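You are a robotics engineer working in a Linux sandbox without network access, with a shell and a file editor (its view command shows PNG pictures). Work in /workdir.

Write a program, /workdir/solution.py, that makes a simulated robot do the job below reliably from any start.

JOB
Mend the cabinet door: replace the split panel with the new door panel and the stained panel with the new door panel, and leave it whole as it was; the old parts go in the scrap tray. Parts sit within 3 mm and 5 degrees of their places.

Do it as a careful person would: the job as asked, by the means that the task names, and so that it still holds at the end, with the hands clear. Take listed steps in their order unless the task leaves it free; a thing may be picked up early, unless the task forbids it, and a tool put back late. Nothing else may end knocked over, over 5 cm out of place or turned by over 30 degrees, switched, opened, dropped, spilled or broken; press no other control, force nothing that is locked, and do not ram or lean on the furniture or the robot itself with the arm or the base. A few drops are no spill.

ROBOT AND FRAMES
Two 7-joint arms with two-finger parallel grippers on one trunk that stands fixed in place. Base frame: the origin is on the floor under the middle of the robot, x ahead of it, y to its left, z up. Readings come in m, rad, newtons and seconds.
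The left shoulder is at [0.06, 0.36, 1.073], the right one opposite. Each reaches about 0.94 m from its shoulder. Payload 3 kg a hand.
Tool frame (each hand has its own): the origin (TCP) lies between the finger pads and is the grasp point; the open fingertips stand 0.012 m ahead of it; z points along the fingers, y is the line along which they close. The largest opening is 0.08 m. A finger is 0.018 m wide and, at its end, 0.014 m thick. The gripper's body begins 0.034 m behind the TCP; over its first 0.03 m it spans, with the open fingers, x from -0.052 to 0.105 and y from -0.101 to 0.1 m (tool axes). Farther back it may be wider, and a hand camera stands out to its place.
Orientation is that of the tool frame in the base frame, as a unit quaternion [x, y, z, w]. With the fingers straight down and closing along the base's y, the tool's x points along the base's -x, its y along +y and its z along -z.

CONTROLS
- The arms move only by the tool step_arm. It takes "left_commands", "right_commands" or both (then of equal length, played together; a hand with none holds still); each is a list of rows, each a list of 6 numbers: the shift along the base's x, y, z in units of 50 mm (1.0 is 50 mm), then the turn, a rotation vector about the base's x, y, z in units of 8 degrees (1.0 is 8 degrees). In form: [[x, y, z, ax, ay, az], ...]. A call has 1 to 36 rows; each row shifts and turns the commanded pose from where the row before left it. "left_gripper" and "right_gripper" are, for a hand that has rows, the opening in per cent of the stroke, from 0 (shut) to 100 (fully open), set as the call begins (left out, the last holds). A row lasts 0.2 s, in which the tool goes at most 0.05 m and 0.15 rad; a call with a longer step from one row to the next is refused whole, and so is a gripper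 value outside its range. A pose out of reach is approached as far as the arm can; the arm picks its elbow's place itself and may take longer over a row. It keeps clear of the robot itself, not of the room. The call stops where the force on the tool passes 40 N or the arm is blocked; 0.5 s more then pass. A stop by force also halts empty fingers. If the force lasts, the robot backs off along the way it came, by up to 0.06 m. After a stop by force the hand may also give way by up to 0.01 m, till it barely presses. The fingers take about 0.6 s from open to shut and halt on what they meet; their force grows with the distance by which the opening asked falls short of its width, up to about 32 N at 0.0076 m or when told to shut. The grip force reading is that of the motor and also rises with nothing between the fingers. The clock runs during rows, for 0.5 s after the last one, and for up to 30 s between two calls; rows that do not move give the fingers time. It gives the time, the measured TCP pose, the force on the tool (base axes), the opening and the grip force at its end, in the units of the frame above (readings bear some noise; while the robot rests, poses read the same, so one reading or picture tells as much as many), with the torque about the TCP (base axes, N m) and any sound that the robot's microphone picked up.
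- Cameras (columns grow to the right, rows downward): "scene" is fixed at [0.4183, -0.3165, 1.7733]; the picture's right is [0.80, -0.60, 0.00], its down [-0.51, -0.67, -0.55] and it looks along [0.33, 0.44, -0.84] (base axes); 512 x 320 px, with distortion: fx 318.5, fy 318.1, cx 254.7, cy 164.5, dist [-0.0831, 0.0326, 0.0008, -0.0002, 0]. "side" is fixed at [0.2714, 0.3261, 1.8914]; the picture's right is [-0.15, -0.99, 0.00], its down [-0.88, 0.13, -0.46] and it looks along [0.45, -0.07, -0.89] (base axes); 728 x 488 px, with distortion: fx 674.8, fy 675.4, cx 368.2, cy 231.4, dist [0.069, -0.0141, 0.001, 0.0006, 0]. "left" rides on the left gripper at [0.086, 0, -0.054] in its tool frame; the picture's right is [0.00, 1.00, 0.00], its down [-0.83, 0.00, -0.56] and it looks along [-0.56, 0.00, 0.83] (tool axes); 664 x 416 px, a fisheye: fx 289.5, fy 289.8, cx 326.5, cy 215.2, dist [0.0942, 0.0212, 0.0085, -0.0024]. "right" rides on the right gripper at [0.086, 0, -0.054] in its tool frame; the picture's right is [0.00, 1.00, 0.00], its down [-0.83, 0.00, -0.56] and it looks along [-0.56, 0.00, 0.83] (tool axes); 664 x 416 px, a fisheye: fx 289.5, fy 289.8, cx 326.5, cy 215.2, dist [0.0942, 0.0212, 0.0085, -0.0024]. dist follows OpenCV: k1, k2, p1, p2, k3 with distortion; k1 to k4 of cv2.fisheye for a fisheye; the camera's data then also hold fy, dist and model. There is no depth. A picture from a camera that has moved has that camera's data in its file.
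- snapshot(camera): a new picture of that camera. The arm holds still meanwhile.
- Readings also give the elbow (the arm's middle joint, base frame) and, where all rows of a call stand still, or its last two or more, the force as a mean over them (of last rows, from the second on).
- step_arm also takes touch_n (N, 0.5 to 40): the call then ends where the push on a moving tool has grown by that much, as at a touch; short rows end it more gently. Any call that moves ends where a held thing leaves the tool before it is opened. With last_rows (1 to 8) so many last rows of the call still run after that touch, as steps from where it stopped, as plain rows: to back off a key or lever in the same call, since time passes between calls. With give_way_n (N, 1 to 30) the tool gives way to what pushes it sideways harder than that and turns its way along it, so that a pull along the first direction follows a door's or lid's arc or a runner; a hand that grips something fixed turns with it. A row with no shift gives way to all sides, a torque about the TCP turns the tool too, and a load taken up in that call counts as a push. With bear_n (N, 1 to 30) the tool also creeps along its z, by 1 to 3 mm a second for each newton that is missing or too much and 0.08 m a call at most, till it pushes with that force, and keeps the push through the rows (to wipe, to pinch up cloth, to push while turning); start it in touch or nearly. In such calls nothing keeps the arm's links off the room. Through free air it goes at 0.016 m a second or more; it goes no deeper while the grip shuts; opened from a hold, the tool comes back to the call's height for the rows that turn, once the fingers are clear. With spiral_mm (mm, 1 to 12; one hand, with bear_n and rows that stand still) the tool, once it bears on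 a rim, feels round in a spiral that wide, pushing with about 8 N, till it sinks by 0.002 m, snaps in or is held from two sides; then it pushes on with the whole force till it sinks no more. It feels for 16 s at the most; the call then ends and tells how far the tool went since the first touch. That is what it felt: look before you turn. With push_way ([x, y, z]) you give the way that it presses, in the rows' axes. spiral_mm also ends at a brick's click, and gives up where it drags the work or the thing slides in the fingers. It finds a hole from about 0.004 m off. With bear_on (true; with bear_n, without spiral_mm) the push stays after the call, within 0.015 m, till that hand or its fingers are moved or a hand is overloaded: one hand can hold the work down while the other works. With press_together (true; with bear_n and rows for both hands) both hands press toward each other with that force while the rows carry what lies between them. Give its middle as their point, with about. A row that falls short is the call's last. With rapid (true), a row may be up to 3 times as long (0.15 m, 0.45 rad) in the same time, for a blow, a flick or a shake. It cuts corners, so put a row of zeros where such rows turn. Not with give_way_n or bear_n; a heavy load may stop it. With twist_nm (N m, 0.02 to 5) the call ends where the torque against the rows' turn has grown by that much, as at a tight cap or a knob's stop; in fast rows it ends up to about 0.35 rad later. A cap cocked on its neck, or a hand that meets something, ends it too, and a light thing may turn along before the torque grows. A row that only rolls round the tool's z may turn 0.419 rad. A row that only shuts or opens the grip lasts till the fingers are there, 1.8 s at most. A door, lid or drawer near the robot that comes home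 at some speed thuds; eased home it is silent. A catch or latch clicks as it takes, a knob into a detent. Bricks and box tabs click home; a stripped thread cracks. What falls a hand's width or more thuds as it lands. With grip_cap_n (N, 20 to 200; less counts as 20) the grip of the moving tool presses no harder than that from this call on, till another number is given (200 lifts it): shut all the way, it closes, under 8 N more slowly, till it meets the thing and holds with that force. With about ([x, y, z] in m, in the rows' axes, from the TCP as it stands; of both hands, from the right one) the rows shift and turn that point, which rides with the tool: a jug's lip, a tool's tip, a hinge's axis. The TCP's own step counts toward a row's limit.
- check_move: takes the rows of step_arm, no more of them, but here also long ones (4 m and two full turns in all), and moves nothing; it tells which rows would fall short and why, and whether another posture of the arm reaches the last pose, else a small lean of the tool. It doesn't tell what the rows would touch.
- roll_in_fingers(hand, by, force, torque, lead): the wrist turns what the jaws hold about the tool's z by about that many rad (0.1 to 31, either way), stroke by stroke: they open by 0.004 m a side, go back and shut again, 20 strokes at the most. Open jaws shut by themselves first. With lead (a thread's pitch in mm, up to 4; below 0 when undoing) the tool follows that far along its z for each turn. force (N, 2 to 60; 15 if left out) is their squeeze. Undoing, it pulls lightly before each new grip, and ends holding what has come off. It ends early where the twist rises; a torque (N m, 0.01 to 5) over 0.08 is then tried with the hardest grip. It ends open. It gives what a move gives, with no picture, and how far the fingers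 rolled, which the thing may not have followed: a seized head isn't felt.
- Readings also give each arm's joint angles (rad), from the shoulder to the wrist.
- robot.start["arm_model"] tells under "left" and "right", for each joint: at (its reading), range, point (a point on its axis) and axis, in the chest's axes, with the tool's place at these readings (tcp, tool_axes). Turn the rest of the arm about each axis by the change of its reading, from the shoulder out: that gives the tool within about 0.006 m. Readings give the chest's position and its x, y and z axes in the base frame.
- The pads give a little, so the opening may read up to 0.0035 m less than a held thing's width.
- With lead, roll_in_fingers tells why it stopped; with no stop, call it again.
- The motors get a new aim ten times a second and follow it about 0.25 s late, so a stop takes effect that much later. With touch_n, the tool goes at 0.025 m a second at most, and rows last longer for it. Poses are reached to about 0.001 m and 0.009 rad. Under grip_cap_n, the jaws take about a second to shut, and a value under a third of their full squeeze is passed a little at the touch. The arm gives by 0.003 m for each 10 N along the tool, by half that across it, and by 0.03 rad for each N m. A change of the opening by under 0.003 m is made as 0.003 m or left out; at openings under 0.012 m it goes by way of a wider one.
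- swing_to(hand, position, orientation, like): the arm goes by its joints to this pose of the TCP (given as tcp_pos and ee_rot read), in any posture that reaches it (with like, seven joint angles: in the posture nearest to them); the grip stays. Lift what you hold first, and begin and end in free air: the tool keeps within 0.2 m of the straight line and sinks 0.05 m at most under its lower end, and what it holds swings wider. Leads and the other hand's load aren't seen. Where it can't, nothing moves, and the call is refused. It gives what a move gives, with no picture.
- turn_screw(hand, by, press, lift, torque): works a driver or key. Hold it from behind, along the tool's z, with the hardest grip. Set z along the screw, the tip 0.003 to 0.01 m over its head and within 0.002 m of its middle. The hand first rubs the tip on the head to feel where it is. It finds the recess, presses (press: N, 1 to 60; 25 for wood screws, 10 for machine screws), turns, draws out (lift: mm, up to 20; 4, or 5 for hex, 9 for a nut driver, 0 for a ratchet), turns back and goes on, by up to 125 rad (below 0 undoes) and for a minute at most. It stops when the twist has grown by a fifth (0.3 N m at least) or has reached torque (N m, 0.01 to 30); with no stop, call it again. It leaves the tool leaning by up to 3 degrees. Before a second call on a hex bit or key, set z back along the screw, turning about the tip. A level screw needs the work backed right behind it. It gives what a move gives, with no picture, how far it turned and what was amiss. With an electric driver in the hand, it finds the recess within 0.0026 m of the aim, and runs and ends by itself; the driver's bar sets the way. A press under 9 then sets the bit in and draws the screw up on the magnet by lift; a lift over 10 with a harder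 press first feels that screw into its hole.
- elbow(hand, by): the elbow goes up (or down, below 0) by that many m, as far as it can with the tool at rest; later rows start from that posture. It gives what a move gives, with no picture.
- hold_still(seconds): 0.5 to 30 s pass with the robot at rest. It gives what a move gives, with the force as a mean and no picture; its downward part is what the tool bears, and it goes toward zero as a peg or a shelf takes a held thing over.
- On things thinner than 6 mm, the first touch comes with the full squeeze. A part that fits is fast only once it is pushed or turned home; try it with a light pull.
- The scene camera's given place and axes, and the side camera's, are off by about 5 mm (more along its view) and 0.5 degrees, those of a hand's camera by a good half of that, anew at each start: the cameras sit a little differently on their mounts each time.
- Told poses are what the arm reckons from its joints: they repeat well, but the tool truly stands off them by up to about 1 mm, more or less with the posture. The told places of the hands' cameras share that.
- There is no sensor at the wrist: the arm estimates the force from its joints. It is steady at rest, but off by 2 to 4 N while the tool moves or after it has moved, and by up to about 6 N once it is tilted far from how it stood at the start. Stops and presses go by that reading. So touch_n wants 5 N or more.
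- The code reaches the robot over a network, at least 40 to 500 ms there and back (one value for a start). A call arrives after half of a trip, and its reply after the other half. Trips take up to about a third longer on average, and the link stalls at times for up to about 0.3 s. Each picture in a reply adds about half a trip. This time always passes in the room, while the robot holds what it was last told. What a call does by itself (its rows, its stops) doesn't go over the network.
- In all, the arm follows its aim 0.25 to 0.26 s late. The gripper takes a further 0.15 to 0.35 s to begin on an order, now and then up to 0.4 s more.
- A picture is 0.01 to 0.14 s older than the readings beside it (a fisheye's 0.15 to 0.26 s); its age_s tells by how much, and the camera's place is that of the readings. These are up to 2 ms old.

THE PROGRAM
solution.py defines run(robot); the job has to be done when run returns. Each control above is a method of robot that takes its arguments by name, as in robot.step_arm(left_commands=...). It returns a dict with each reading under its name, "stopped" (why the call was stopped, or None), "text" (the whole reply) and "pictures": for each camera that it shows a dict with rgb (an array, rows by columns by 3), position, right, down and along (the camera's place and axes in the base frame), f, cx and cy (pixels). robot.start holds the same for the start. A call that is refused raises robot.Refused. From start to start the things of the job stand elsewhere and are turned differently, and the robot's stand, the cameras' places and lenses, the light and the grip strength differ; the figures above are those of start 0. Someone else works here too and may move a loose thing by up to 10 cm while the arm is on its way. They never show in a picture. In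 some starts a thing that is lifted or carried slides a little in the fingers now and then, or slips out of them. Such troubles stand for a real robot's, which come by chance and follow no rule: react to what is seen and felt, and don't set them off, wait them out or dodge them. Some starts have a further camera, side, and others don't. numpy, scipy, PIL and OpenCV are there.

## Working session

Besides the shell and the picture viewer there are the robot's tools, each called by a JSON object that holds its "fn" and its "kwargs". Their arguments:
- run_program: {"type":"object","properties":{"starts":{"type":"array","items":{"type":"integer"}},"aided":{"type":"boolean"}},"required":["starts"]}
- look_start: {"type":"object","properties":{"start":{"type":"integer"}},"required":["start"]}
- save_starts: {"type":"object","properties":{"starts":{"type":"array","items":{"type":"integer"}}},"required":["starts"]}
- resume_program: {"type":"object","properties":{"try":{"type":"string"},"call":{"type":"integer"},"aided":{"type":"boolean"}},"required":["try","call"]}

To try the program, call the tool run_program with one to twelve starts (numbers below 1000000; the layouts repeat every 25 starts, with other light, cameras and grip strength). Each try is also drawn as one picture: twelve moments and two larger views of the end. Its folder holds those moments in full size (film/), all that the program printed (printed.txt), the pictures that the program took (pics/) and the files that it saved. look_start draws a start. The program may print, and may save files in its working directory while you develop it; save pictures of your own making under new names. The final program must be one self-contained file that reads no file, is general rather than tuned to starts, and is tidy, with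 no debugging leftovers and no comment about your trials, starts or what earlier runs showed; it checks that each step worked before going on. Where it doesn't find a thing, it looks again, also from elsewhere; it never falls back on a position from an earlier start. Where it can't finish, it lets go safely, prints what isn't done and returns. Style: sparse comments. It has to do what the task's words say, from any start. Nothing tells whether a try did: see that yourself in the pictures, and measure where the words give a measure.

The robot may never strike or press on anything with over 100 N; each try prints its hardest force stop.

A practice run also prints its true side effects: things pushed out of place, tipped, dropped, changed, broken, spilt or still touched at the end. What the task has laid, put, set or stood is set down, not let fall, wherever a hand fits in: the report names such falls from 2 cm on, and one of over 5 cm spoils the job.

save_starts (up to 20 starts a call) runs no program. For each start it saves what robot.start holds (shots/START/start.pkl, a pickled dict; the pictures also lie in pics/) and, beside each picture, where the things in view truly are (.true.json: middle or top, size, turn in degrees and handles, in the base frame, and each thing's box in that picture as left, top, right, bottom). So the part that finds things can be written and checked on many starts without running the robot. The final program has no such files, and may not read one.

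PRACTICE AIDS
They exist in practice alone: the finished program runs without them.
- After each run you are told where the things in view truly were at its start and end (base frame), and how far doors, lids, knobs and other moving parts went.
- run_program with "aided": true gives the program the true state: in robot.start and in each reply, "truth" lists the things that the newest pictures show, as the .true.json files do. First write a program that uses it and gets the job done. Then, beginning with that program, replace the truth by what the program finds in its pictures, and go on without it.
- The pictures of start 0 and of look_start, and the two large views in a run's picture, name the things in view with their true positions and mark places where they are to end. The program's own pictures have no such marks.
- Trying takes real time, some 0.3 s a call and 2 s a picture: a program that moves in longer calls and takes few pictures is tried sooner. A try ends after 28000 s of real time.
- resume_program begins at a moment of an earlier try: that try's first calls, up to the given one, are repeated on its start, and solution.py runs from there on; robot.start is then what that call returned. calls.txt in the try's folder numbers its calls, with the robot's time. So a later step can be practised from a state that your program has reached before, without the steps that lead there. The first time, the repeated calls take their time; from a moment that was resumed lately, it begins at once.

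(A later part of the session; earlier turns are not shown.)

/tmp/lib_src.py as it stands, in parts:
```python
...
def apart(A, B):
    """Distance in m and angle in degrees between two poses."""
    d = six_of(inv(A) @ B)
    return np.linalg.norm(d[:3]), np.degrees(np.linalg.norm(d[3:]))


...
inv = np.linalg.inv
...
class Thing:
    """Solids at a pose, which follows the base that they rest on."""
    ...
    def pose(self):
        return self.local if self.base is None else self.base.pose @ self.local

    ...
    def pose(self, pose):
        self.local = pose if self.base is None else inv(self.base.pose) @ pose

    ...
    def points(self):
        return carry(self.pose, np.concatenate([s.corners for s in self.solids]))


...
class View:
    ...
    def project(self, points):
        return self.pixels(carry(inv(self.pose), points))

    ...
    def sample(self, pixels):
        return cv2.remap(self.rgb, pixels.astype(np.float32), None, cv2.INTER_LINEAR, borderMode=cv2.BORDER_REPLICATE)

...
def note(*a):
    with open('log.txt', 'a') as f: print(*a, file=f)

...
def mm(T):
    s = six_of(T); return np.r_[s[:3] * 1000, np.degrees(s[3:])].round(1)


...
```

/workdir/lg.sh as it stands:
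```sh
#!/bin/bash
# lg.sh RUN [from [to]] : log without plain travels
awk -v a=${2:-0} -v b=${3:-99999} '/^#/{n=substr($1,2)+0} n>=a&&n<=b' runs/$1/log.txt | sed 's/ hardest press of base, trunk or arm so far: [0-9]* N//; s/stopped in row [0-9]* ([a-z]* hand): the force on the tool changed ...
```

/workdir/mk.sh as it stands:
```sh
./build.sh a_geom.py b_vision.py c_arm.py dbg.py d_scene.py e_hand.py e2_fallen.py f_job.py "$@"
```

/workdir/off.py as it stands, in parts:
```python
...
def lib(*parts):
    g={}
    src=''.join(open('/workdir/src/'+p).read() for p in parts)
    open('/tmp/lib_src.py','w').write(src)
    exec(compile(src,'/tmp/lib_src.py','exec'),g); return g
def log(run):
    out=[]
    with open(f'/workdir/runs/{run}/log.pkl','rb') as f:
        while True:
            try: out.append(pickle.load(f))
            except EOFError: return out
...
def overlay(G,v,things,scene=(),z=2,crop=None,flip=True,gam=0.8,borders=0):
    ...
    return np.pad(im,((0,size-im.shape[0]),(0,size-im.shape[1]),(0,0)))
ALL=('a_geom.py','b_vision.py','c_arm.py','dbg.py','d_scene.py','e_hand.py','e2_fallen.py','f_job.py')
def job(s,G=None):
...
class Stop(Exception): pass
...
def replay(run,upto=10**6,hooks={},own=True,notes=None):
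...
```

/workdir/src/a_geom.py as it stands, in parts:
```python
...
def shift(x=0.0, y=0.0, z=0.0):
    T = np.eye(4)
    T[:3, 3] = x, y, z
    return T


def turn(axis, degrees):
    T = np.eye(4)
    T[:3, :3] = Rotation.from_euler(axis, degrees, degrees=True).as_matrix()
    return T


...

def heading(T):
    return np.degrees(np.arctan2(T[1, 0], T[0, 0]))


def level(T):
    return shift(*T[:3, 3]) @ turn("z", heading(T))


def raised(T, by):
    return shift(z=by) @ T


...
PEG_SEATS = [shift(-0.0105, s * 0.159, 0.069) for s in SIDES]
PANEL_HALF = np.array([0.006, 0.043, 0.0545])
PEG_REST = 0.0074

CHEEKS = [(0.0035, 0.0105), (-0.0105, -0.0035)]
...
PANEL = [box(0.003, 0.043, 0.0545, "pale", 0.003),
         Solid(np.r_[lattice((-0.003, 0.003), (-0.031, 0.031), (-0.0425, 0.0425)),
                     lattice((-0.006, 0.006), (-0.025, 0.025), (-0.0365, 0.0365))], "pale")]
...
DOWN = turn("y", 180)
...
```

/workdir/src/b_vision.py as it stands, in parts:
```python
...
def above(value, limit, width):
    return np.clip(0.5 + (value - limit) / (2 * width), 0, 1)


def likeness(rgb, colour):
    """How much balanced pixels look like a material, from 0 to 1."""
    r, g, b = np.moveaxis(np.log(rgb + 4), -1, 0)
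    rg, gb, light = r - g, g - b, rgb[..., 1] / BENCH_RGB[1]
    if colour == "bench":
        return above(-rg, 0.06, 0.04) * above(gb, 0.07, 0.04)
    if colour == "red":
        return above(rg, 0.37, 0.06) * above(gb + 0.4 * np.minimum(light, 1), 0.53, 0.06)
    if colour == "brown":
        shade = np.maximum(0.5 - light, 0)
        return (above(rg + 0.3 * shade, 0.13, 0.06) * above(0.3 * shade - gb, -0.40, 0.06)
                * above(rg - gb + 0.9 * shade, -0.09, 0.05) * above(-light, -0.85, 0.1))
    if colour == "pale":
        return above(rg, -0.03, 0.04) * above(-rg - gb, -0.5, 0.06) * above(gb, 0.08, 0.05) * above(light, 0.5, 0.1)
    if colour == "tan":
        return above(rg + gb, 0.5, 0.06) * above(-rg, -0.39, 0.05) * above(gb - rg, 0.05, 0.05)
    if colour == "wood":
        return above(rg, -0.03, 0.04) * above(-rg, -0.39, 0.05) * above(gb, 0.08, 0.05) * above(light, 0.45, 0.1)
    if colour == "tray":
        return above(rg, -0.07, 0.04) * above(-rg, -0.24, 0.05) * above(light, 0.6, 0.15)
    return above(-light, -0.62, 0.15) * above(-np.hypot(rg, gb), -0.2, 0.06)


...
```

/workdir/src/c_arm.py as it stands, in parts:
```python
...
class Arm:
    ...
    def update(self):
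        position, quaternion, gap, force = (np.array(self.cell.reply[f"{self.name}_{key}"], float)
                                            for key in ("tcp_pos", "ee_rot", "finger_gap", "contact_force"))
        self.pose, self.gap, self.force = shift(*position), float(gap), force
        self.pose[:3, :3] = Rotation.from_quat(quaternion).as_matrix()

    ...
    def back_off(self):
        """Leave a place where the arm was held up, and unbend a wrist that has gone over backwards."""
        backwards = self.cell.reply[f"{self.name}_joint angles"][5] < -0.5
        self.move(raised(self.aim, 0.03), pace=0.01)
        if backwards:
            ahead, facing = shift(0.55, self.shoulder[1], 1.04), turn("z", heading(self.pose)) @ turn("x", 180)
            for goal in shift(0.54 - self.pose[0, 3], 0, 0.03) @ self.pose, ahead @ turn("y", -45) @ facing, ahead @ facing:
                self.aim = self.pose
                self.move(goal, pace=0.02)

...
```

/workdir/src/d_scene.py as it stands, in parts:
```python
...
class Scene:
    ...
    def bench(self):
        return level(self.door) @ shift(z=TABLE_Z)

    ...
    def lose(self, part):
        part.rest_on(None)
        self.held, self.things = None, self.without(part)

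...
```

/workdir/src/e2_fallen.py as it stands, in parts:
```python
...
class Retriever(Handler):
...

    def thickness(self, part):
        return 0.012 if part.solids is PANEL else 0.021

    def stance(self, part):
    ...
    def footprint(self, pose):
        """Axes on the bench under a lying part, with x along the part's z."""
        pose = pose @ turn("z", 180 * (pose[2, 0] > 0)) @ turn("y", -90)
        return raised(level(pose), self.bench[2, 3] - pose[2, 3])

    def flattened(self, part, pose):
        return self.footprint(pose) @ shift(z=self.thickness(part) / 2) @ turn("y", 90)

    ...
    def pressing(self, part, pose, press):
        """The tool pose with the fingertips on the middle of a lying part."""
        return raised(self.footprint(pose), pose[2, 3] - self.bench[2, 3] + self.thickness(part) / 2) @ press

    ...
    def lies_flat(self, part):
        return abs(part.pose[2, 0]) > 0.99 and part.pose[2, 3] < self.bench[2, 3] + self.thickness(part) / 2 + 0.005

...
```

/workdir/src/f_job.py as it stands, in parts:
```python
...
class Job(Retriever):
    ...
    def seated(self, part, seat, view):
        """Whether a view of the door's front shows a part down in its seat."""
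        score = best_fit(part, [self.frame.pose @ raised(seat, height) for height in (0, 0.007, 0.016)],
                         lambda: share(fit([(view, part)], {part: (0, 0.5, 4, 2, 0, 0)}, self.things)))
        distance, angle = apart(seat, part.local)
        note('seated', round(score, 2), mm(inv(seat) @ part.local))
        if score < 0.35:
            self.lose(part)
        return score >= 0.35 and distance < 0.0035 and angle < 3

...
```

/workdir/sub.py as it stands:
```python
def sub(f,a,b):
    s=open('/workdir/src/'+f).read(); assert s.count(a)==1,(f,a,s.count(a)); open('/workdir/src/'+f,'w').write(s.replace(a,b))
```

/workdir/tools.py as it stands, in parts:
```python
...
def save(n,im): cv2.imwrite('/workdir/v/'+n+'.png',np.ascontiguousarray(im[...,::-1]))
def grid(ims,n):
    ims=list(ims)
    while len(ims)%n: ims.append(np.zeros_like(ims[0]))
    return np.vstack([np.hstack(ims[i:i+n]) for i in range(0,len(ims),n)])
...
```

View /workdir/v/a.png

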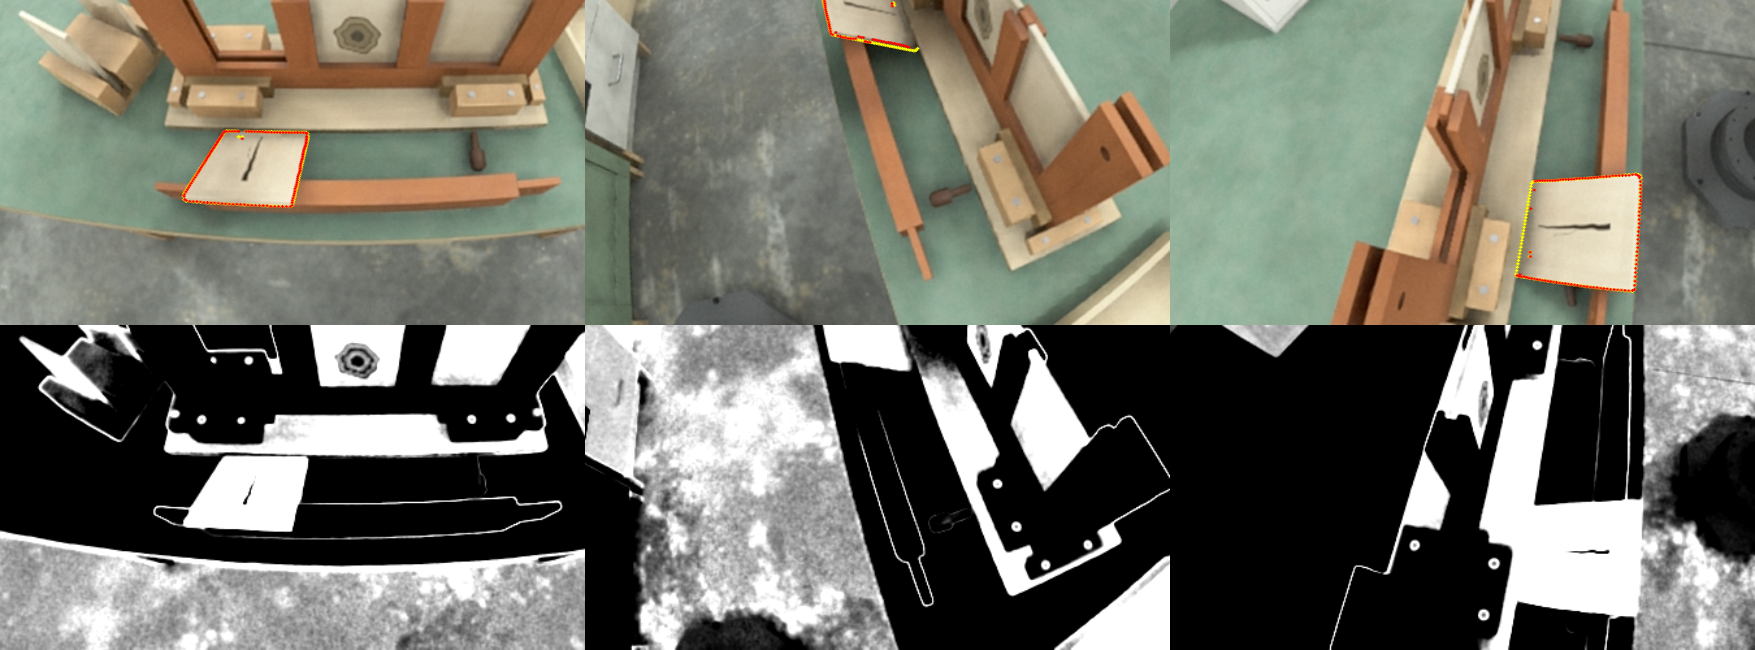

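```bash
cd /workdir && sed -n 26,60p off.py; sed -n 85,114p off.py; python3 - <<'E'
from off import *
L=log('057_start1')
ims=[]
for i,e in enumerate(L,1):
    if e['control']=='snapshot' and any('look_at_front' in w for w in e['where']) and any('fit_panel' in w for w in e['where']):
        im=list(e['pictures'].values())[0]['rgb'][::-1,::-1][90:330,170:490]
        ims.append(cv2.resize(im,None,fx=1.6,fy=1.6,interpolation=cv2.INTER_CUBIC)); print(i)
save('a',grid(ims[:4],2))
E
```

```text
def true_scene(G,s):
    T=tools.truth(s%25); sh,turn=G['shift'],G['turn']; Th=G['Thing']
    g=lambda n:[t for t in T if t['name']==n]
    D=sh(0.71,g('door rail')[0]['centre'][1],0.842)
    return D,T
def overlay(G,v,things,scene=(),z=2,crop=None,flip=True,gam=0.8,borders=0):
    im=np.ascontiguousarray((255*np.clip(v.picture['rgb']/255.,0,1)**gam).astype(np.uint8))
    x0,y0,x1,y1=crop or (0,0,im.shape[1],im.shape[0])
    x0,y0=max(int(x0),0),max(int(y0),0); x1,y1=int(x1),int(y1)
    im=np.pad(im,((0,600),(0,600),(0,0)))[y0:y1,x0:x1]
    im=cv2.resize(im,None,fx=z,fy=z,interpolation=cv2.INTER_CUBIC)
    cols=[(255,255,0),(0,255,255),(255,0,255),(0,0,255),(255,128,0),(0,255,0)]
    for k,t in enumerate(things):
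        p,n=v.outline(t,list(scene))
        if not len(p): continue
        at=v.project(G['carry'](t.pose,p))
        for q in at: cv2.circle(im,tuple(int(round(c*16)) for c in ((q-[x0,y0]+.5)*z-.5)),16,cols[k%6],-1,cv2.LINE_AA,4)
        if borders:
            o,f=v.borders(at,n,t.solids[0].colour,borders)
            for q in (at+o[:,None]*n)[f]: cv2.circle(im,tuple(int(round(c*16)) for c in ((q-[x0,y0]+.5)*z-.5)),12,(255,0,0),-1,cv2.LINE_AA,4)
    return np.ascontiguousarray(im[::-1,::-1]) if flip else im
def truth_things(G,s):
    T=tools.truth(s%25); sh,turn,Th=G['shift'],G['turn'],G['Thing']
    g=lambda n:[t for t in T if t['name']==n]
    D=sh(0.71,g('door rail')[0]['centre'][1],0.842)
    new=[t for t in g('door panel') if t['centre'][2]<0.82]
    c=np.mean([t['centre'] for t in new],0)
    S=sh(c[0],c[1],0.74)@turn('z',new[0]['yaw']+90)
    t=g('scrap tray inside')[0]; Y=sh(t['top'][0],t['top'][1],0.74)@turn('z',t['yaw']+90)
    W=dict(frame=Th(G['FRAME'],D),jig=Th(G['JIG'],D),rail=Th(G['RAIL'],D@G['RAIL_SEAT']),stand=Th(G['STAND'],S),tray=Th(G['TRAY'],Y))
    for i,p in enumerate(G['PANEL_SEATS']): W['p%d'%i]=Th(G['PANEL'],D@p)
    for i,p in enumerate(G['PEG_SEATS']): W['g%d'%i]=Th(G['PEG'],D@p)
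    for i,p in enumerate(G['STAND_SEATS']): W['n%d'%i]=Th(G['PANEL'],S@p)
    return W
def zoom(G,v,P,things,scene=(),r=66,size=450,borders=0):
def replay(run,upto=10**6,hooks={},own=True,notes=None):
    "own: use the run's own solution.py. hooks: {method: f(G,J,R,orig,*args)}"
    if own:
        G={}; src=open(f'/workdir/runs/{run}/solution.py').read(); exec(compile(src,f'/workdir/runs/{run}/solution.py','exec'),G)
    else: G=lib(*ALL)
    if '_call' in G: G['Cell'].call=G['_call']
    R=Replay(run,upto); G['note']=(lambda *a: print('#%d'%R.n,*a)) if notes else (lambda *a: None)
    J=G['Job'](R)
    for k,f in hooks.items():
        setattr(J,k,(lambda f,o: lambda *a,**kw: f(G,J,R,o,*a,**kw))(f,getattr(J,k)))
    try: J.mend()
    except (Stop,G['Trouble']) as e: print('replay ended',repr(e))
    return G,J,R
def state(run,call):
    "the program's belief right after the given call (just before the next one), as a literal"
    G,J,R=replay(run,upto=call)
    A=[J.frame,J.rail,*J.pegs,*J.panels,J.tray,J.stand,*J.spares]
    ix=lambda b: None if b is None else 'arm' if b is J.arm else [i for i,t in enumerate(A) if t is b][0]
    return dict(things=[(t.local.tolist(),ix(t.base)) for t in A],known=[t in J.things for t in A],gap=J.held_gap,door=J.door.tolist(),held=ix(J.held),
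                mounts=[a.mount.pose.tolist() for a in (J.arm,J.eye)])
def job_at(run,call,G=None):
    "a Job of the present code with the belief that an earlier run had at a call"
    S=state(run,call); G=G or lib(*ALL); G['note']=lambda *a: print(*a)
    L=log(run); J=G['Job'](Fake({**L[0],**[e for e in L[:call] if e['control']!='snapshot'][-1]}))
    A=[J.frame,J.rail,*J.pegs,*J.panels,J.tray,J.stand,*J.spares]
    get=lambda i: None if i is None else J.arm if i=='arm' else A[i]
    for t,(l,b) in zip(A,S['things']): t.local,t.base=np.array(l),get(b)
    J.door=np.array(S['door']); J.held=get(S['held']); J.things=[J.things[1]]+[t for t,k in zip(A,S['known']) if k]; J.held_gap=S['gap']
    for a,m in zip((J.arm,J.eye),S['mounts']): a.mount.pose=np.array(m)
    return G,J
103
125
167
186
204
```

View /workdir/v/a.png

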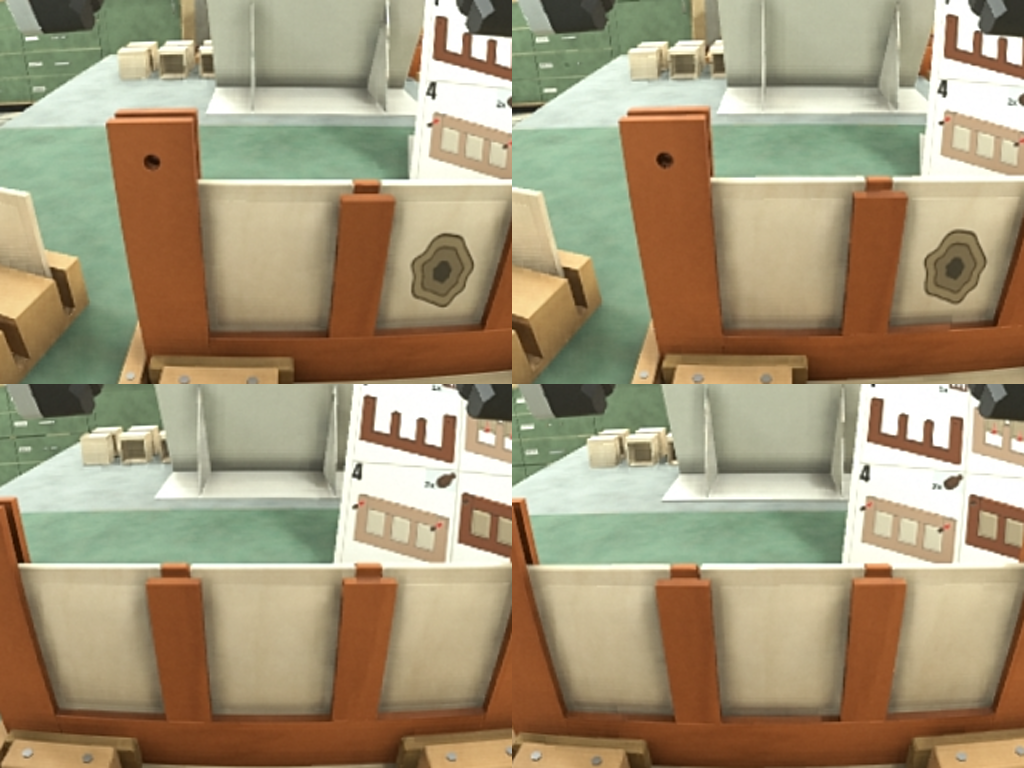

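```bash
cd /workdir && python3 - <<'E'
from off import *
np.set_printoptions(suppress=True,precision=2,linewidth=170)
for run in ('057_start1','057_start3','055_start60','055_start61','055_start63'):
    L=log(run); G=lib(*ALL)
    i=[i for i,e in enumerate(L) if e['control']=='snapshot' and any('look_at_front' in w for w in e['where']) and any('fit_panel' in w for w in e['where'])][-1]
    e=L[i]; m=G['Thing']([],e['mounts'][0]); v=G['View'](e['pictures']['left'],m,0.08,[])
    y=e['left_tcp_pos'][1]
    P=np.array([[.713,y,.896+d] for d in (0.004,0.002)]+[[x,y,.8958] for x in (.712,.710,.708)]+[[.707,y,.896-d] for d in (.002,.005,.02)])
    px=v.project(P); rgb=v.sample(px[None])[0]; raw=np.array([e['pictures']['left']['rgb'][int(round(b)),int(round(a))] for a,b in px])
    print(run)
    for r,w in zip(rgb,raw):
        l=np.log(r+4); print('  ',w,r.round(),'rg %.3f gb %.3f light %.2f'%(l[0]-l[1],l[1]-l[2],r[1]/127),'pale %.2f'%G['likeness'](r,'pale'))
E
```

```text
057_start1
   [136 166 135] [123. 149. 123.] rg -0.192 gb 0.190 light 1.18 pale 0.00
   [142 171 140] [126. 152. 125.] rg -0.178 gb 0.189 light 1.20 pale 0.00
   [143 165 134] [136. 156. 129.] rg -0.133 gb 0.185 light 1.23 pale 0.00
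   [203 217 187] [167. 181. 155.] rg -0.077 gb 0.150 light 1.42 pale 0.00
   [244 250 226] [205. 211. 189.] rg -0.031 gb 0.108 light 1.66 pale 0.38
   [255 255 227] [215. 211. 186.] rg 0.019 gb 0.125 light 1.66 pale 0.95
   [193 176 139] [174. 159. 126.] rg 0.089 gb 0.226 light 1.25 pale 1.00
   [203 188 151] [182. 168. 135.] rg 0.080 gb 0.214 light 1.32 pale 1.00
057_start3
   [131 160 133] [118. 142. 116.] rg -0.184 gb 0.199 light 1.12 pale 0.00
   [139 168 139] [123. 147. 119.] rg -0.176 gb 0.201 light 1.16 pale 0.00
   [137 164 137] [129. 151. 124.] rg -0.151 gb 0.190 light 1.19 pale 0.00
   [146 169 142] [150. 167. 141.] rg -0.106 gb 0.170 light 1.32 pale 0.00
   [188 205 178] [187. 198. 171.] rg -0.053 gb 0.144 light 1.56 pale 0.21
   [247 238 207] [215. 208. 178.] rg 0.030 gb 0.155 light 1.64 pale 1.00
   [182 165 130] [164. 148. 115.] rg 0.097 gb 0.245 light 1.17 pale 1.00
   [194 178 145] [173. 158. 126.] rg 0.088 gb 0.220 light 1.24 pale 1.00
055_start60
   [115 140 114] [100. 121.  96.] rg -0.183 gb 0.220 light 0.95 pale 0.00
   [119 144 118] [102. 123.  98.] rg -0.177 gb 0.217 light 0.97 pale 0.00
   [126 146 118] [123. 137. 111.] rg -0.102 gb 0.199 light 1.08 pale 0.00
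   [175 186 159] [159. 166. 140.] rg -0.040 gb 0.167 light 1.31 pale 0.38
   [232 234 206] [197. 196. 168.] rg 0.005 gb 0.150 light 1.54 pale 0.94
   [225 209 176] [200. 187. 156.] rg 0.067 gb 0.178 light 1.47 pale 1.00
   [189 170 135] [164. 146. 114.] rg 0.114 gb 0.236 light 1.15 pale 1.00
   [205 187 152] [177. 160. 127.] rg 0.099 gb 0.223 light 1.26 pale 1.00
055_start61
   [146 168 142] [116. 141. 114.] rg -0.185 gb 0.205 light 1.11 pale 0.00
   [146 168 140] [119. 141. 115.] rg -0.164 gb 0.202 light 1.11 pale 0.00
   [182 188 160] [160. 169. 141.] rg -0.057 gb 0.177 light 1.33 pale 0.16
   [231 226 200] [188. 192. 164.] rg -0.023 gb 0.155 light 1.51 pale 0.59
   [255 249 223] [202. 202. 174.] rg -0.002 gb 0.146 light 1.59 pale 0.85
   [215 185 157] [178. 163. 134.] rg 0.084 gb 0.194 light 1.29 pale 1.00
   [195 168 134] [157. 141. 110.] rg 0.104 gb 0.246 light 1.11 pale 1.00
   [216 187 153] [174. 157. 125.] rg 0.099 gb 0.223 light 1.24 pale 1.00
055_start63
   [ 97 129 116] [120. 147. 122.] rg -0.197 gb 0.180 light 1.16 pale 0.00
   [ 98 131 117] [121. 148. 123.] rg -0.198 gb 0.181 light 1.17 pale 0.00
   [130 155 145] [170. 185. 160.] rg -0.081 gb 0.140 light 1.46 pale 0.00
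   [221 239 231] [246. 247. 219.] rg -0.005 gb 0.118 light 1.94 pale 0.72
   [235 246 236] [281. 271. 240.] rg 0.034 gb 0.121 light 2.14 pale 0.91
   [195 197 180] [227. 210. 176.] rg 0.073 gb 0.174 light 1.66 pale 1.00
   [158 155 137] [196. 178. 144.] rg 0.094 gb 0.203 light 1.40 pale 1.00
   [177 178 158] [218. 202. 166.] rg 0.071 gb 0.194 light 1.59 pale 1.00
```

```bash
cd /workdir && cat > /tmp/cmp.py <<'E'
import sys,io,contextlib; sys.path.insert(0,'/workdir')
from off import *
for run in sys.argv[2:]:
    out=io.StringIO()
    with contextlib.redirect_stdout(out):
        try: replay(run,int(sys.argv[1]),own=False,notes=True)
        except BaseException as e: print('ended',repr(e)[:80])
    R=[l.split() for l in out.getvalue().split('\n')]
    s=[]
    for r in R:
        if len(r)>2 and r[1] in('seated','gauge'): s.append(r[1][0]+r[2]+('(%s)'%' '.join(r[3:]).strip('[ ]').split()[2] if r[1]=='seated' else ''))
        elif len(r)>3 and r[1]=='match' and r[2] in('tray','tan'): s.append(r[2][:2]+r[3])
        elif len(r)>2 and r[1]=='MISS' or r[:1]==['ended']: s.append(' '.join(r[:3]))
    print(run,' '.join(s))
E
(python3 /tmp/cmp.py 104 057_start1 057_start3 & python3 /tmp/cmp.py 150 057_start2 057_start5 057_start4 057_start62; wait)
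python3 - <<'E'
from sub import sub
sub('b_vision.py','''        return above(rg, -0.03, 0.04) * above(-rg - gb, -0.5, 0.06) * above(gb, 0.08, 0.05) * above(light, 0.5, 0.1)''','''        glare = 0.1 * np.clip(light - 1.2, 0, 0.5)
        return above(rg + glare, -0.03, 0.04) * above(-rg - gb, -0.5, 0.06) * above(gb, 0.08, 0.05) * above(light, 0.5, 0.1)''')
E
echo; (python3 /tmp/cmp.py 104 057_start1 057_start3 & python3 /tmp/cmp.py 150 057_start2 057_start5 057_start4 057_start62; wait)
```

```text
057_start1 ended AttributeError("'Replay' object
057_start3 ended AttributeError("'Replay' object
057_start2 ended AttributeError("'Replay' object
057_start5 ended AttributeError("'Replay' object
057_start4 ended AttributeError("'Replay' object
057_start62 ended AttributeError("'Replay' object

057_start1 ended AttributeError("'Replay' object
057_start3 ended AttributeError("'Replay' object
057_start2 ended AttributeError("'Replay' object
057_start5 ended AttributeError("'Replay' object
057_start4 ended AttributeError("'Replay' object
057_start62 ended AttributeError("'Replay' object
```

```bash
cd /workdir && sed -n 72,85p off.py
```

```text
class Replay:
    "feeds the logged replies back, whatever is asked; stops at call `upto` or when the kind of call differs"
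    class Refused(Exception): pass
    def __init__(s,run,upto=10**6):
        s.L=log(run); s.n=0; s.upto=upto; s.start=tools.start(int(run.split('start')[1])%25)
    def _next(s,c):
        if s.n>=min(len(s.L),s.upto): raise Stop(s.n)
        if s.L[s.n]['control']!=c:
            if c=='step_arm': return s.L[s.n-1]
            s.n+=1; return s._next(c)
        s.n+=1; return s.L[s.n-1]
    def step_arm(s,**a): return s._next('step_arm')
    def snapshot(s,**a): return s._next('snapshot')
def replay(run,upto=10**6,hooks={},own=True,notes=None):
```

```bash
cd /workdir && sed -i "s/^    def snapshot(s,\*\*a): return s._next('snapshot')/&\n    def swing_to(s,**a): return s._next('swing_to') if s.L[s.n]['control']=='swing_to' else s.L[s.n]/" off.py
cp src/b_vision.py /tmp/b_new.py; cp bak/v4c/b_vision.py src/b_vision.py
(python3 /tmp/cmp.py 104 057_start1 057_start3 & python3 /tmp/cmp.py 150 057_start2 057_start5 057_start4 057_start62; wait)
cp /tmp/b_new.py src/b_vision.py
echo; (python3 /tmp/cmp.py 104 057_start1 057_start3 & python3 /tmp/cmp.py 150 057_start2 057_start5 057_start4 057_start62; wait)
```

```text
057_start1 g0.7 g0.69 g0.76 g0.72 tr0.9 tr0.58 ta0.69 g0.74 s0.69(-4.1) #103 MISS fit_panel
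057_start3 g0.8 g0.59 g0.79 g0.68 tr0.84 tr0.92 ta0.89 g0.63 #100 MISS fit_panel
057_start2 g0.67 g0.76 g0.8 g0.77 tr0.94 tr0.88 ta0.77 g0.75 s0.76(-0.3) g0.79 tr0.89 tr0.81 ta0.81 g0.83 s0.79(-0.5)
057_start5 g0.71 g0.75 g0.76 g0.75 tr0.94 tr0.9 ta0.81 g0.86 s0.76(-0.4) g0.81 tr0.95 tr0.67 ta0.83 g0.82 s0.79(-0.8)
057_start4 g0.78 g0.78 g0.8 g0.81 tr0.95 tr0.9 ta0.8 g0.83 s0.76(-0.4) g0.8 tr0.93 tr0.83 ta0.8 g0.82 s0.79(-0.7)
057_start62 g0.71 g0.72 g0.78 g0.85 tr0.94 tr0.84 ta0.77 g0.8 s0.76(-0.8) g0.85 tr0.9 tr0.83 ta0.83 g0.85 s0.79(-0.6)

057_start1 g0.7 g0.69 g0.76 g0.72 tr0.9 tr0.58 ta0.7 g0.74 s0.67(-4.2) #103 MISS fit_panel
057_start3 g0.8 g0.59 g0.79 g0.68 tr0.84 tr0.92 ta0.9 g0.63 #100 MISS fit_panel
057_start2 g0.67 g0.76 g0.8 g0.77 tr0.94 tr0.88 ta0.77 g0.75 s0.76(-0.3) g0.79 tr0.89 tr0.81 ta0.81 g0.83 s0.79(-0.5)
057_start5 g0.71 g0.75 g0.76 g0.75 tr0.94 tr0.9 ta0.81 g0.86 s0.76(-0.4) g0.81 tr0.95 tr0.67 ta0.83 g0.82 s0.79(-0.8)
057_start4 g0.78 g0.78 g0.8 g0.81 tr0.95 tr0.9 ta0.8 g0.83 s0.76(-0.5) g0.8 tr0.93 tr0.83 ta0.8 g0.82 s0.79(-0.7)
057_start62 g0.71 g0.72 g0.78 g0.85 tr0.94 tr0.84 ta0.78 g0.8 s0.76(-0.8) g0.85 tr0.9 tr0.83 ta0.83 g0.85 s0.79(-0.6)
```

```bash
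cd /workdir && cat > /tmp/seat.py <<'E'
import sys; sys.path.insert(0,'/workdir')
from off import *
def h(G,J,R,o,part,seat,view):
    ims=[]
    for height in (0,.007,.016):
        part.pose=J.frame.pose@G['raised'](seat,height)
        if not height: ims.append(overlay(G,view,[part],J.things,z=5,crop=(260,110,400,240),borders=8))
        t=G['fit']([(view,part)],{part:(0,.5,4,2,0,0)},J.things); print(height,t,G['mm'](G['inv'](seat)@part.local))
        ims.append(overlay(G,view,[part],J.things,z=5,crop=(260,110,400,240),borders=2))
    save('a',grid(ims,2)); raise Stop(0)
replay('057_start1',110,dict(seated=h),own=False)
E
python3 /tmp/seat.py
```

```text
0 [[26 29]] [ 0.  -0.  -4.2  0.1 -0.   0. ]
0.007 [[ 3 33]] [ 0.  -0.   7.   0.4 -0.  -0. ]
0.016 [[23 61]] [ 0.  -0.  14.5  0.2 -0.  -0. ]
replay ended Stop(0)
```

View /workdir/v/a.png

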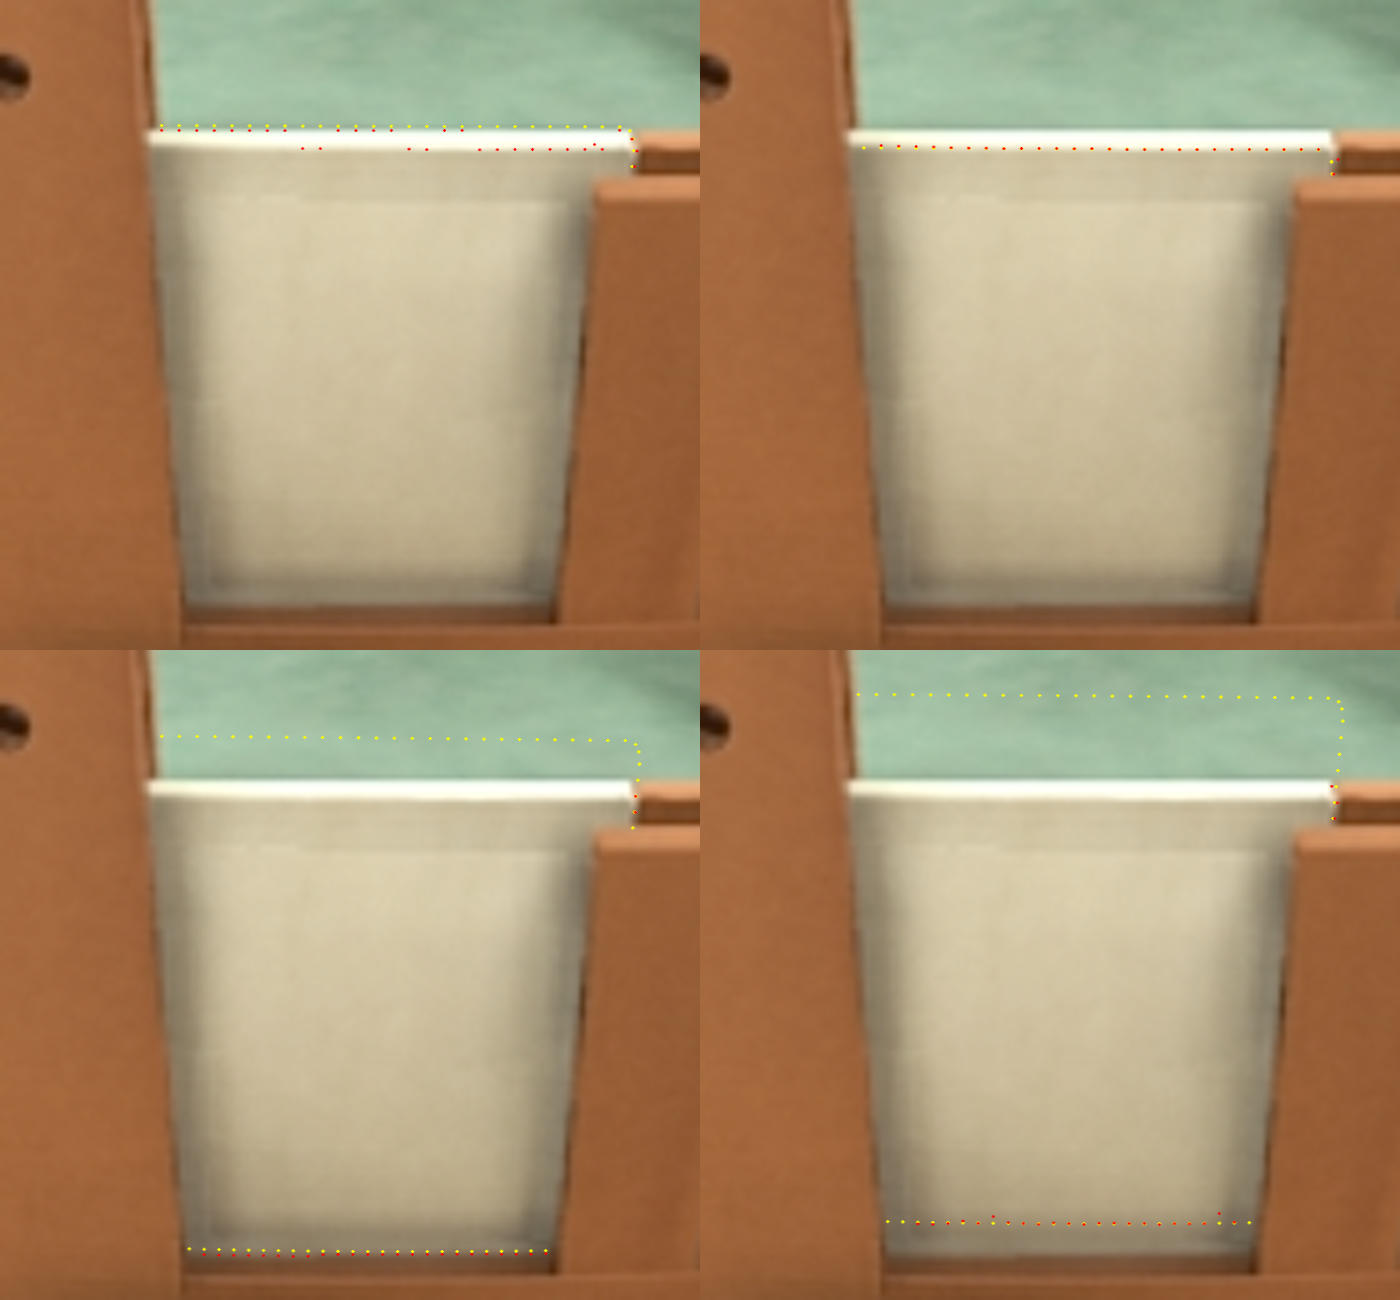

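```bash
cd /workdir && cp bak/v4c/b_vision.py src/b_vision.py && python3 - <<'E'
from sub import sub
sub('f_job.py','''        distance, angle = apart(seat, part.local)
        note('seated', round(score, 2), mm(inv(seat) @ part.local))
        if score < 0.35:
            self.lose(part)
        return score >= 0.35 and distance < 0.0035 and angle < 3''','''        proud = part.points()[:, 2].max() - Thing(part.solids, seat, self.frame).points()[:, 2].max()
        note('seated', round(score, 2), mm(inv(seat) @ part.local), round(1000 * proud, 1))
        if score < 0.35:
            self.lose(part)
        return score >= 0.35 and proud < 0.0035''')
E
grep -h "^seated" runs/05[57]_*/log.txt runs/030_*/log.txt | sed 's/[][]/ /g' | awk '{print $5, $6}' | sort -n | awk '{printf "%s/%s ",$1,$2}'; echo; ./lg.sh 057_start4 154 245 | grep -v "^locate groove" | cut -c1-140
```

```text
-4.4/-0.3 -4.1/-0.2 -4.1/0.3 -2.6/2.2 -1./-0.4 -0.8/-0. -0.8/-0. -0.8/-0. -0.8/-0.3 -0.7/-0.1 -0.7/-0.2 -0.7/-0.2 -0.7/-0.7 -0.7/0. -0.6/-0.1 -0.6/-0.1 -0.6/-0.1 -0.6/0. -0.5/-0. -0.5/-0.4 -0.5/0.1 -0.5/0.2 -0.4/-0.1 -0.4/-0.1 -0.4/-0.1 -0.4/-0.2 -0.4/-0.5 -0.4/-0.5 -0.4/0.1 -0.3/-0.1 -0.3/-0.2 -0.3/-0.3 -0.3/0.1 -0.3/0.1 -0.2/-0.1 -0.2/-0.2 -0.1/-0. -0.1/-0. -0.1/-0. -0.1/-0.1 -0.1/0.1 -0.1/0.1 -0./-0.1 -0./0.1 -0./0.1 0./-0. 0./-0.1 0./0. 0./0.1 0./0.1 0.1/0.1 0.1/0.1 0.1/0.1 0.1/0.1 0.1/0.1 0.1/0.1 0.1/0.1 0.1/0.2 0.1/0.2 0.1/0.2 0.2/0.1 0.2/0.2 
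DROP put the rail back [0.711, 0.2412, 0.979] 0.0
#155 384s move<back_off<go l [0.7107, 0.2412, 1.0091] F [0.6, -2.0, -0.7] g 0.0
MISS fit_rail a part slipped out of the fingers
locate red 3 0.91 [674.6 241.2 801.6 0. -0.2 -0.4]
locate drag left 9 9 [-18. 0. -13.7 0. 32. 0. ] [ 674.6 241.2 739.1 -0. -0. -168.4] [ 594.6 241.2 739.1 -0. -0. -168.4]
match red 0.88 0.6 0.1
#165 422s move<travel<drag l [0.6569, 0.237, 0.8406] F [-1.4, -1.8, 0.4] g 0.0119
#166 424s move<drag<retrieve l [0.6572, 0.237, 0.8366] F [-0.5, -1.8, -0.3] g 0.0119 TOUCH
#167 429s move<drag<retrieve l [0.5768, 0.2375, 0.797] F [0.0, -1.4, 1.1] g 0.0119
#168 431s move<travel<drag l [0.577, 0.2381, 0.8469] F [-0.8, -1.4, -0.9] g 0.0119
locate red 3 0.92 [674.8 240.8 802.3 0.1 -0.4 -0.3]
locate drag left 10 10 [-18. 0. -13.7 0. 32. 0. ] [ 674.8 240.8 739.1 -0. -0. -167.9] [ 584.8 240.8 739.1 -0. -0. -167.9]
match red 0.84 0.7 0.0
#179 473s move<travel<drag l [0.6576, 0.2362, 0.8416] F [-0.9, -0.6, 1.5] g 0.0117
#180 475s move<drag<retrieve l [0.6578, 0.2365, 0.8371] F [-1.1, -0.5, 1.5] g 0.0117 TOUCH
#181 480s move<drag<retrieve l [0.5675, 0.2372, 0.7849] F [-0.1, 0.0, 0.9] g 0.0117
#182 482s move<travel<drag l [0.5668, 0.2374, 0.835] F [-1.2, -0.1, -0.1] g 0.0117
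locate red 3 0.92 [675. 241.3 801.7 -0. -0.2 -0.4]
locate drag left 10 10 [-18. 0. -13.7 0. 32. 0. ] [675. 241.3 739.1 0. 0. 167.8] [585. 161.3 739.1 0. 0. 167.8]
match red 0.86 0.8 0.1
#193 526s move<travel<drag l [0.6577, 0.2442, 0.8415] F [-0.5, 0.3, -0.8] g 0.0124
#194 528s move<drag<retrieve l [0.6575, 0.2442, 0.8369] F [-1.6, -0.3, 1.2] g 0.0124 TOUCH
#195 534s move<drag<retrieve l [0.5681, 0.1652, 0.7566] F [0.0, -1.1, -0.3] g 0.0124
#196 536s move<travel<drag l [0.5673, 0.166, 0.8067] F [0.4, 0.2, 0.1] g 0.0124
locate red 3 0.9 [676.2 237.4 801.7 0.1 -0.2 -1. ]
locate drag left 33 33 [-13.8 -11.6 -13.7 -11.2 30.7 38.9] [ 676.2 237.4 739.1 -0. -0. -153.4] [ 576.2 -82.6 739.1 -0. -0. -153.4]
match red 0.86 1.2 0.0
#206 591s move<travel<drag l [0.6589, 0.2406, 0.8403] F [-0.4, 0.9, 1.1] g 0.0116
#207 593s move<drag<retrieve l [0.6588, 0.2404, 0.8368] F [-1.5, 1.6, 2.5] g 0.0116 TOUCH
#208 598s move<drag<retrieve l [0.5892, 0.1528, 0.7582] F [-0.4, 0.7, 2.6] g 0.0116
#209 602s move<drag<retrieve l [0.5873, 0.0871, 0.7548] F [-0.4, -0.5, 1.0] g 0.0116 stopped in row 15 (left hand) the force on the tool pas
#210 604s move<travel<drag l [0.5879, 0.0868, 0.8048] F [-0.6, 1.3, 0.1] g 0.0116
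locate red 3 0.91 [676.5 236.3 802. 0.1 -0.4 -0.9]
locate drag left 10 10 [-18. 0. -13.7 0. 32. 0. ] [ 676.5 236.3 739.1 -0. -0. -167.1] [ 586.5 236.3 739.1 -0. -0. -167.1]
match red 0.88 0.1 0.0
#220 647s move<travel<drag l [0.6591, 0.2316, 0.8411] F [-2.0, -0.3, 0.6] g 0.0121
#221 649s move<drag<retrieve l [0.6592, 0.2316, 0.8376] F [-1.4, 0.1, -0.3] g 0.0121 TOUCH
#222 654s move<drag<retrieve l [0.5691, 0.2332, 0.7917] F [1.4, -0.6, 0.6] g 0.0121
#223 656s move<travel<drag l [0.5685, 0.2323, 0.8416] F [-1.5, -2.4, 0.3] g 0.0121
match red 0.92 0.6 0.1
grip [ 5.5 -0. 0. -119.3 -15.7 -119.3] 0.041
#233 684s move<travel<grasp l [0.5904, 0.2291, 0.7947] F [-0.2, -0.9, 1.9] g 0.0627
#234 687s move<grasp<pick l [0.5894, 0.2392, 0.7567] F [-1.8, 0.0, -0.8] g 0.0627
#235 689s move<grip<grasp l [0.5892, 0.2392, 0.7566] F [-1.9, -0.1, -0.3] g 0.0418
#236 691s move<shove<pick l [0.5889, 0.2389, 0.7924] F [-1.0, 0.0, -3.6] g 0.0418
gauge 0.76 [-0.4 0.2 0.4 0.2 -0. -0. ]
#242 706s move<travel<fit_rail l [0.7049, 0.2446, 0.9694] F [-2.0, -1.0, -1.3] g 0.0418
#243 712s move<shove<fit_rail l [0.7052, 0.2444, 0.9517] F [-2.2, 0.3, -2.6] g 0.0418
#244 714s move<shove<fit_rail l [0.7057, 0.2398, 0.9521] F [-1.6, 0.9, -2.6] g 0.0418
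rail y -2.1
#245 720s move<shove<fit_rail l [0.7055, 0.2395, 0.937] F [-2.9, 0.5, -2.5] g 0.0418
gauge 0.85 [-0. 0.1 0.1 -0.1 -0. 0.1]
feed short -0.8
```

```bash
cd /workdir && grep -n "heading\|level(\|thickness" src/*.py | grep -v "^src/[tz]_" && python3 - <<'E'
from sub import sub
sub('a_geom.py','''def heading(T):
    return np.degrees(np.arctan2(T[1, 0], T[0, 0]))


def level(T):
    return shift(*T[:3, 3]) @ turn("z", heading(T))
''','''def level(T):
    """The nearest pose whose z points straight up."""
    return shift(*T[:3, 3]) @ turn("z", np.degrees(np.arctan2(T[1, 0] - T[0, 1], T[0, 0] + T[1, 1])))
''')
sub('c_arm.py','''            ahead, facing = shift(0.55, self.shoulder[1], 1.04), turn("z", heading(self.pose)) @ turn("x", 180)
''','''            ahead, facing = shift(0.55, self.shoulder[1], 1.04), shift(*-self.pose[:3, 3]) @ level(self.pose @ DOWN) @ DOWN
''')
sub('e2_fallen.py','''    def thickness(self, part):
        return 0.012 if part.solids is PANEL else 0.021
''','''    def half(self, part):
        return PANEL_HALF if part.solids is PANEL else RAIL_HALF
''')
sub('e2_fallen.py','''shift(z=self.thickness(part) / 2) @ turn("y", 90)''','''shift(z=self.half(part)[0]) @ turn("y", 90)''')
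sub('e2_fallen.py','''        return raised(self.footprint(pose), pose[2, 3] - self.bench[2, 3] + self.thickness(part) / 2) @ press''','''        top = pose[2, 3] + 1 / max(abs(pose[2, :3]) / self.half(part))
        return raised(self.footprint(pose), top - self.bench[2, 3]) @ press''')
sub('e2_fallen.py','''self.bench[2, 3] + self.thickness(part) / 2 + 0.005''','''self.bench[2, 3] + self.half(part)[0] + 0.005''')
sub('a_geom.py','''PANEL_HALF = np.array([0.006, 0.043, 0.0545])
''','''PANEL_HALF = np.array([0.006, 0.043, 0.0545])
RAIL_HALF = np.array([0.0105, 0.18, 0.0205])
''')
E
grep -n "heading\|thickness" src/*.py | grep -v "^src/[tz]_"; python3 - <<'E'
from off import *
G=lib(*ALL); globals().update({k:v for k,v in G.items() if not k.startswith('__')})
for yaw in (-90,0,70,170):
    P=shift(.5,.2,.9)@turn('y',-13)@turn('z',yaw)@DOWN
    print(mm(shift(*-P[:3,3])@level(P@DOWN)@DOWN), mm(turn('z',np.degrees(np.arctan2(P[1,0],P[0,0])))@turn('x',180)))
E
```

```text
src/a_geom.py:58:def heading(T):
src/a_geom.py:62:def level(T):
src/a_geom.py:63:    return shift(*T[:3, 3]) @ turn("z", heading(T))
src/b_vision.py:270:def turns(headings, axis="x", angles=(0,), spins=(0,)):
src/b_vision.py:271:    return [turn("z", h) @ turn(axis, a) @ turn("z", s) for h, a, s in product(headings, angles, spins)]
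src/c_arm.py:114:            ahead, facing = shift(0.55, self.shoulder[1], 1.04), turn("z", heading(self.pose)) @ turn("x", 180)
src/d_scene.py:45:        return level(self.door) @ shift(z=TABLE_Z)
src/d_scene.py:295:        self.eye.travel(level(self.door) @ place)
src/e2_fallen.py:23:    def thickness(self, part):
src/e2_fallen.py:37:        return raised(level(pose), self.bench[2, 3] - pose[2, 3])
src/e2_fallen.py:40:        return self.footprint(pose) @ shift(z=self.thickness(part) / 2) @ turn("y", 90)
src/e2_fallen.py:66:        return raised(self.footprint(pose), pose[2, 3] - self.bench[2, 3] + self.thickness(part) / 2) @ press
src/e2_fallen.py:94:        return abs(part.pose[2, 0]) > 0.99 and part.pose[2, 3] < self.bench[2, 3] + self.thickness(part) / 2 + 0.005
src/b_vision.py:270:def turns(headings, axis="x", angles=(0,), spins=(0,)):
src/b_vision.py:271:    return [turn("z", h) @ turn(axis, a) @ turn("z", s) for h, a, s in product(headings, angles, spins)]
[  0.    0.    0.  127.3 127.3  -0. ] [  0.    0.    0.  127.3 127.3   0. ]
[  0.   0.   0.   0. 180.   0.] [  0.   0.   0.   0. 180.   0.]
[   0.     0.     0.  -103.2  147.4    0. ] [   0.     0.     0.   103.9 -147.    -0. ]
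[   0.     0.     0.  -179.3   15.7    0. ] [  0.    0.    0.  179.3 -16.1  -0. ]
```

```bash
cd /workdir && cat > src/z_cfg.py <<'E'

DROP_SEED, DROP_STOP = 3, False
DROP_WHAT = [("scrap the split panel", 0.17, 0.88)]
E
./mk.sh z_cfg.py z_drop.py; cat dr2.sh
```

```text
#!/bin/bash
# dr2.sh RUN... : drop/recovery digest with call numbers, repeated lines folded
for r in "$@"; do r=$(basename $r); echo "== $r"; awk '/^#/{n=$1; if($0~/passed its limit/){split($3,a,"<"); print n,"FORCE",$3,$5,$6,$7}; next} /^(DROP|locate|MISS|lane)/&&!/^locate (t|scrap)/{print n,$0}' runs/$r/log.txt | sed 's/  */ /g; s/:[0-9]*//g; s/\.[0-9] / /g; s/\. / /g' | cut -c1-${W:-100} | awk '{k=$2 $3 $4 $5 $6; if(k==p){c++; next} if(c) print "   (+" c " alike)"; c=0; p=k; print} END{if(c) print "   (+" c " alike)"}' | head -${N:-30}; done
```

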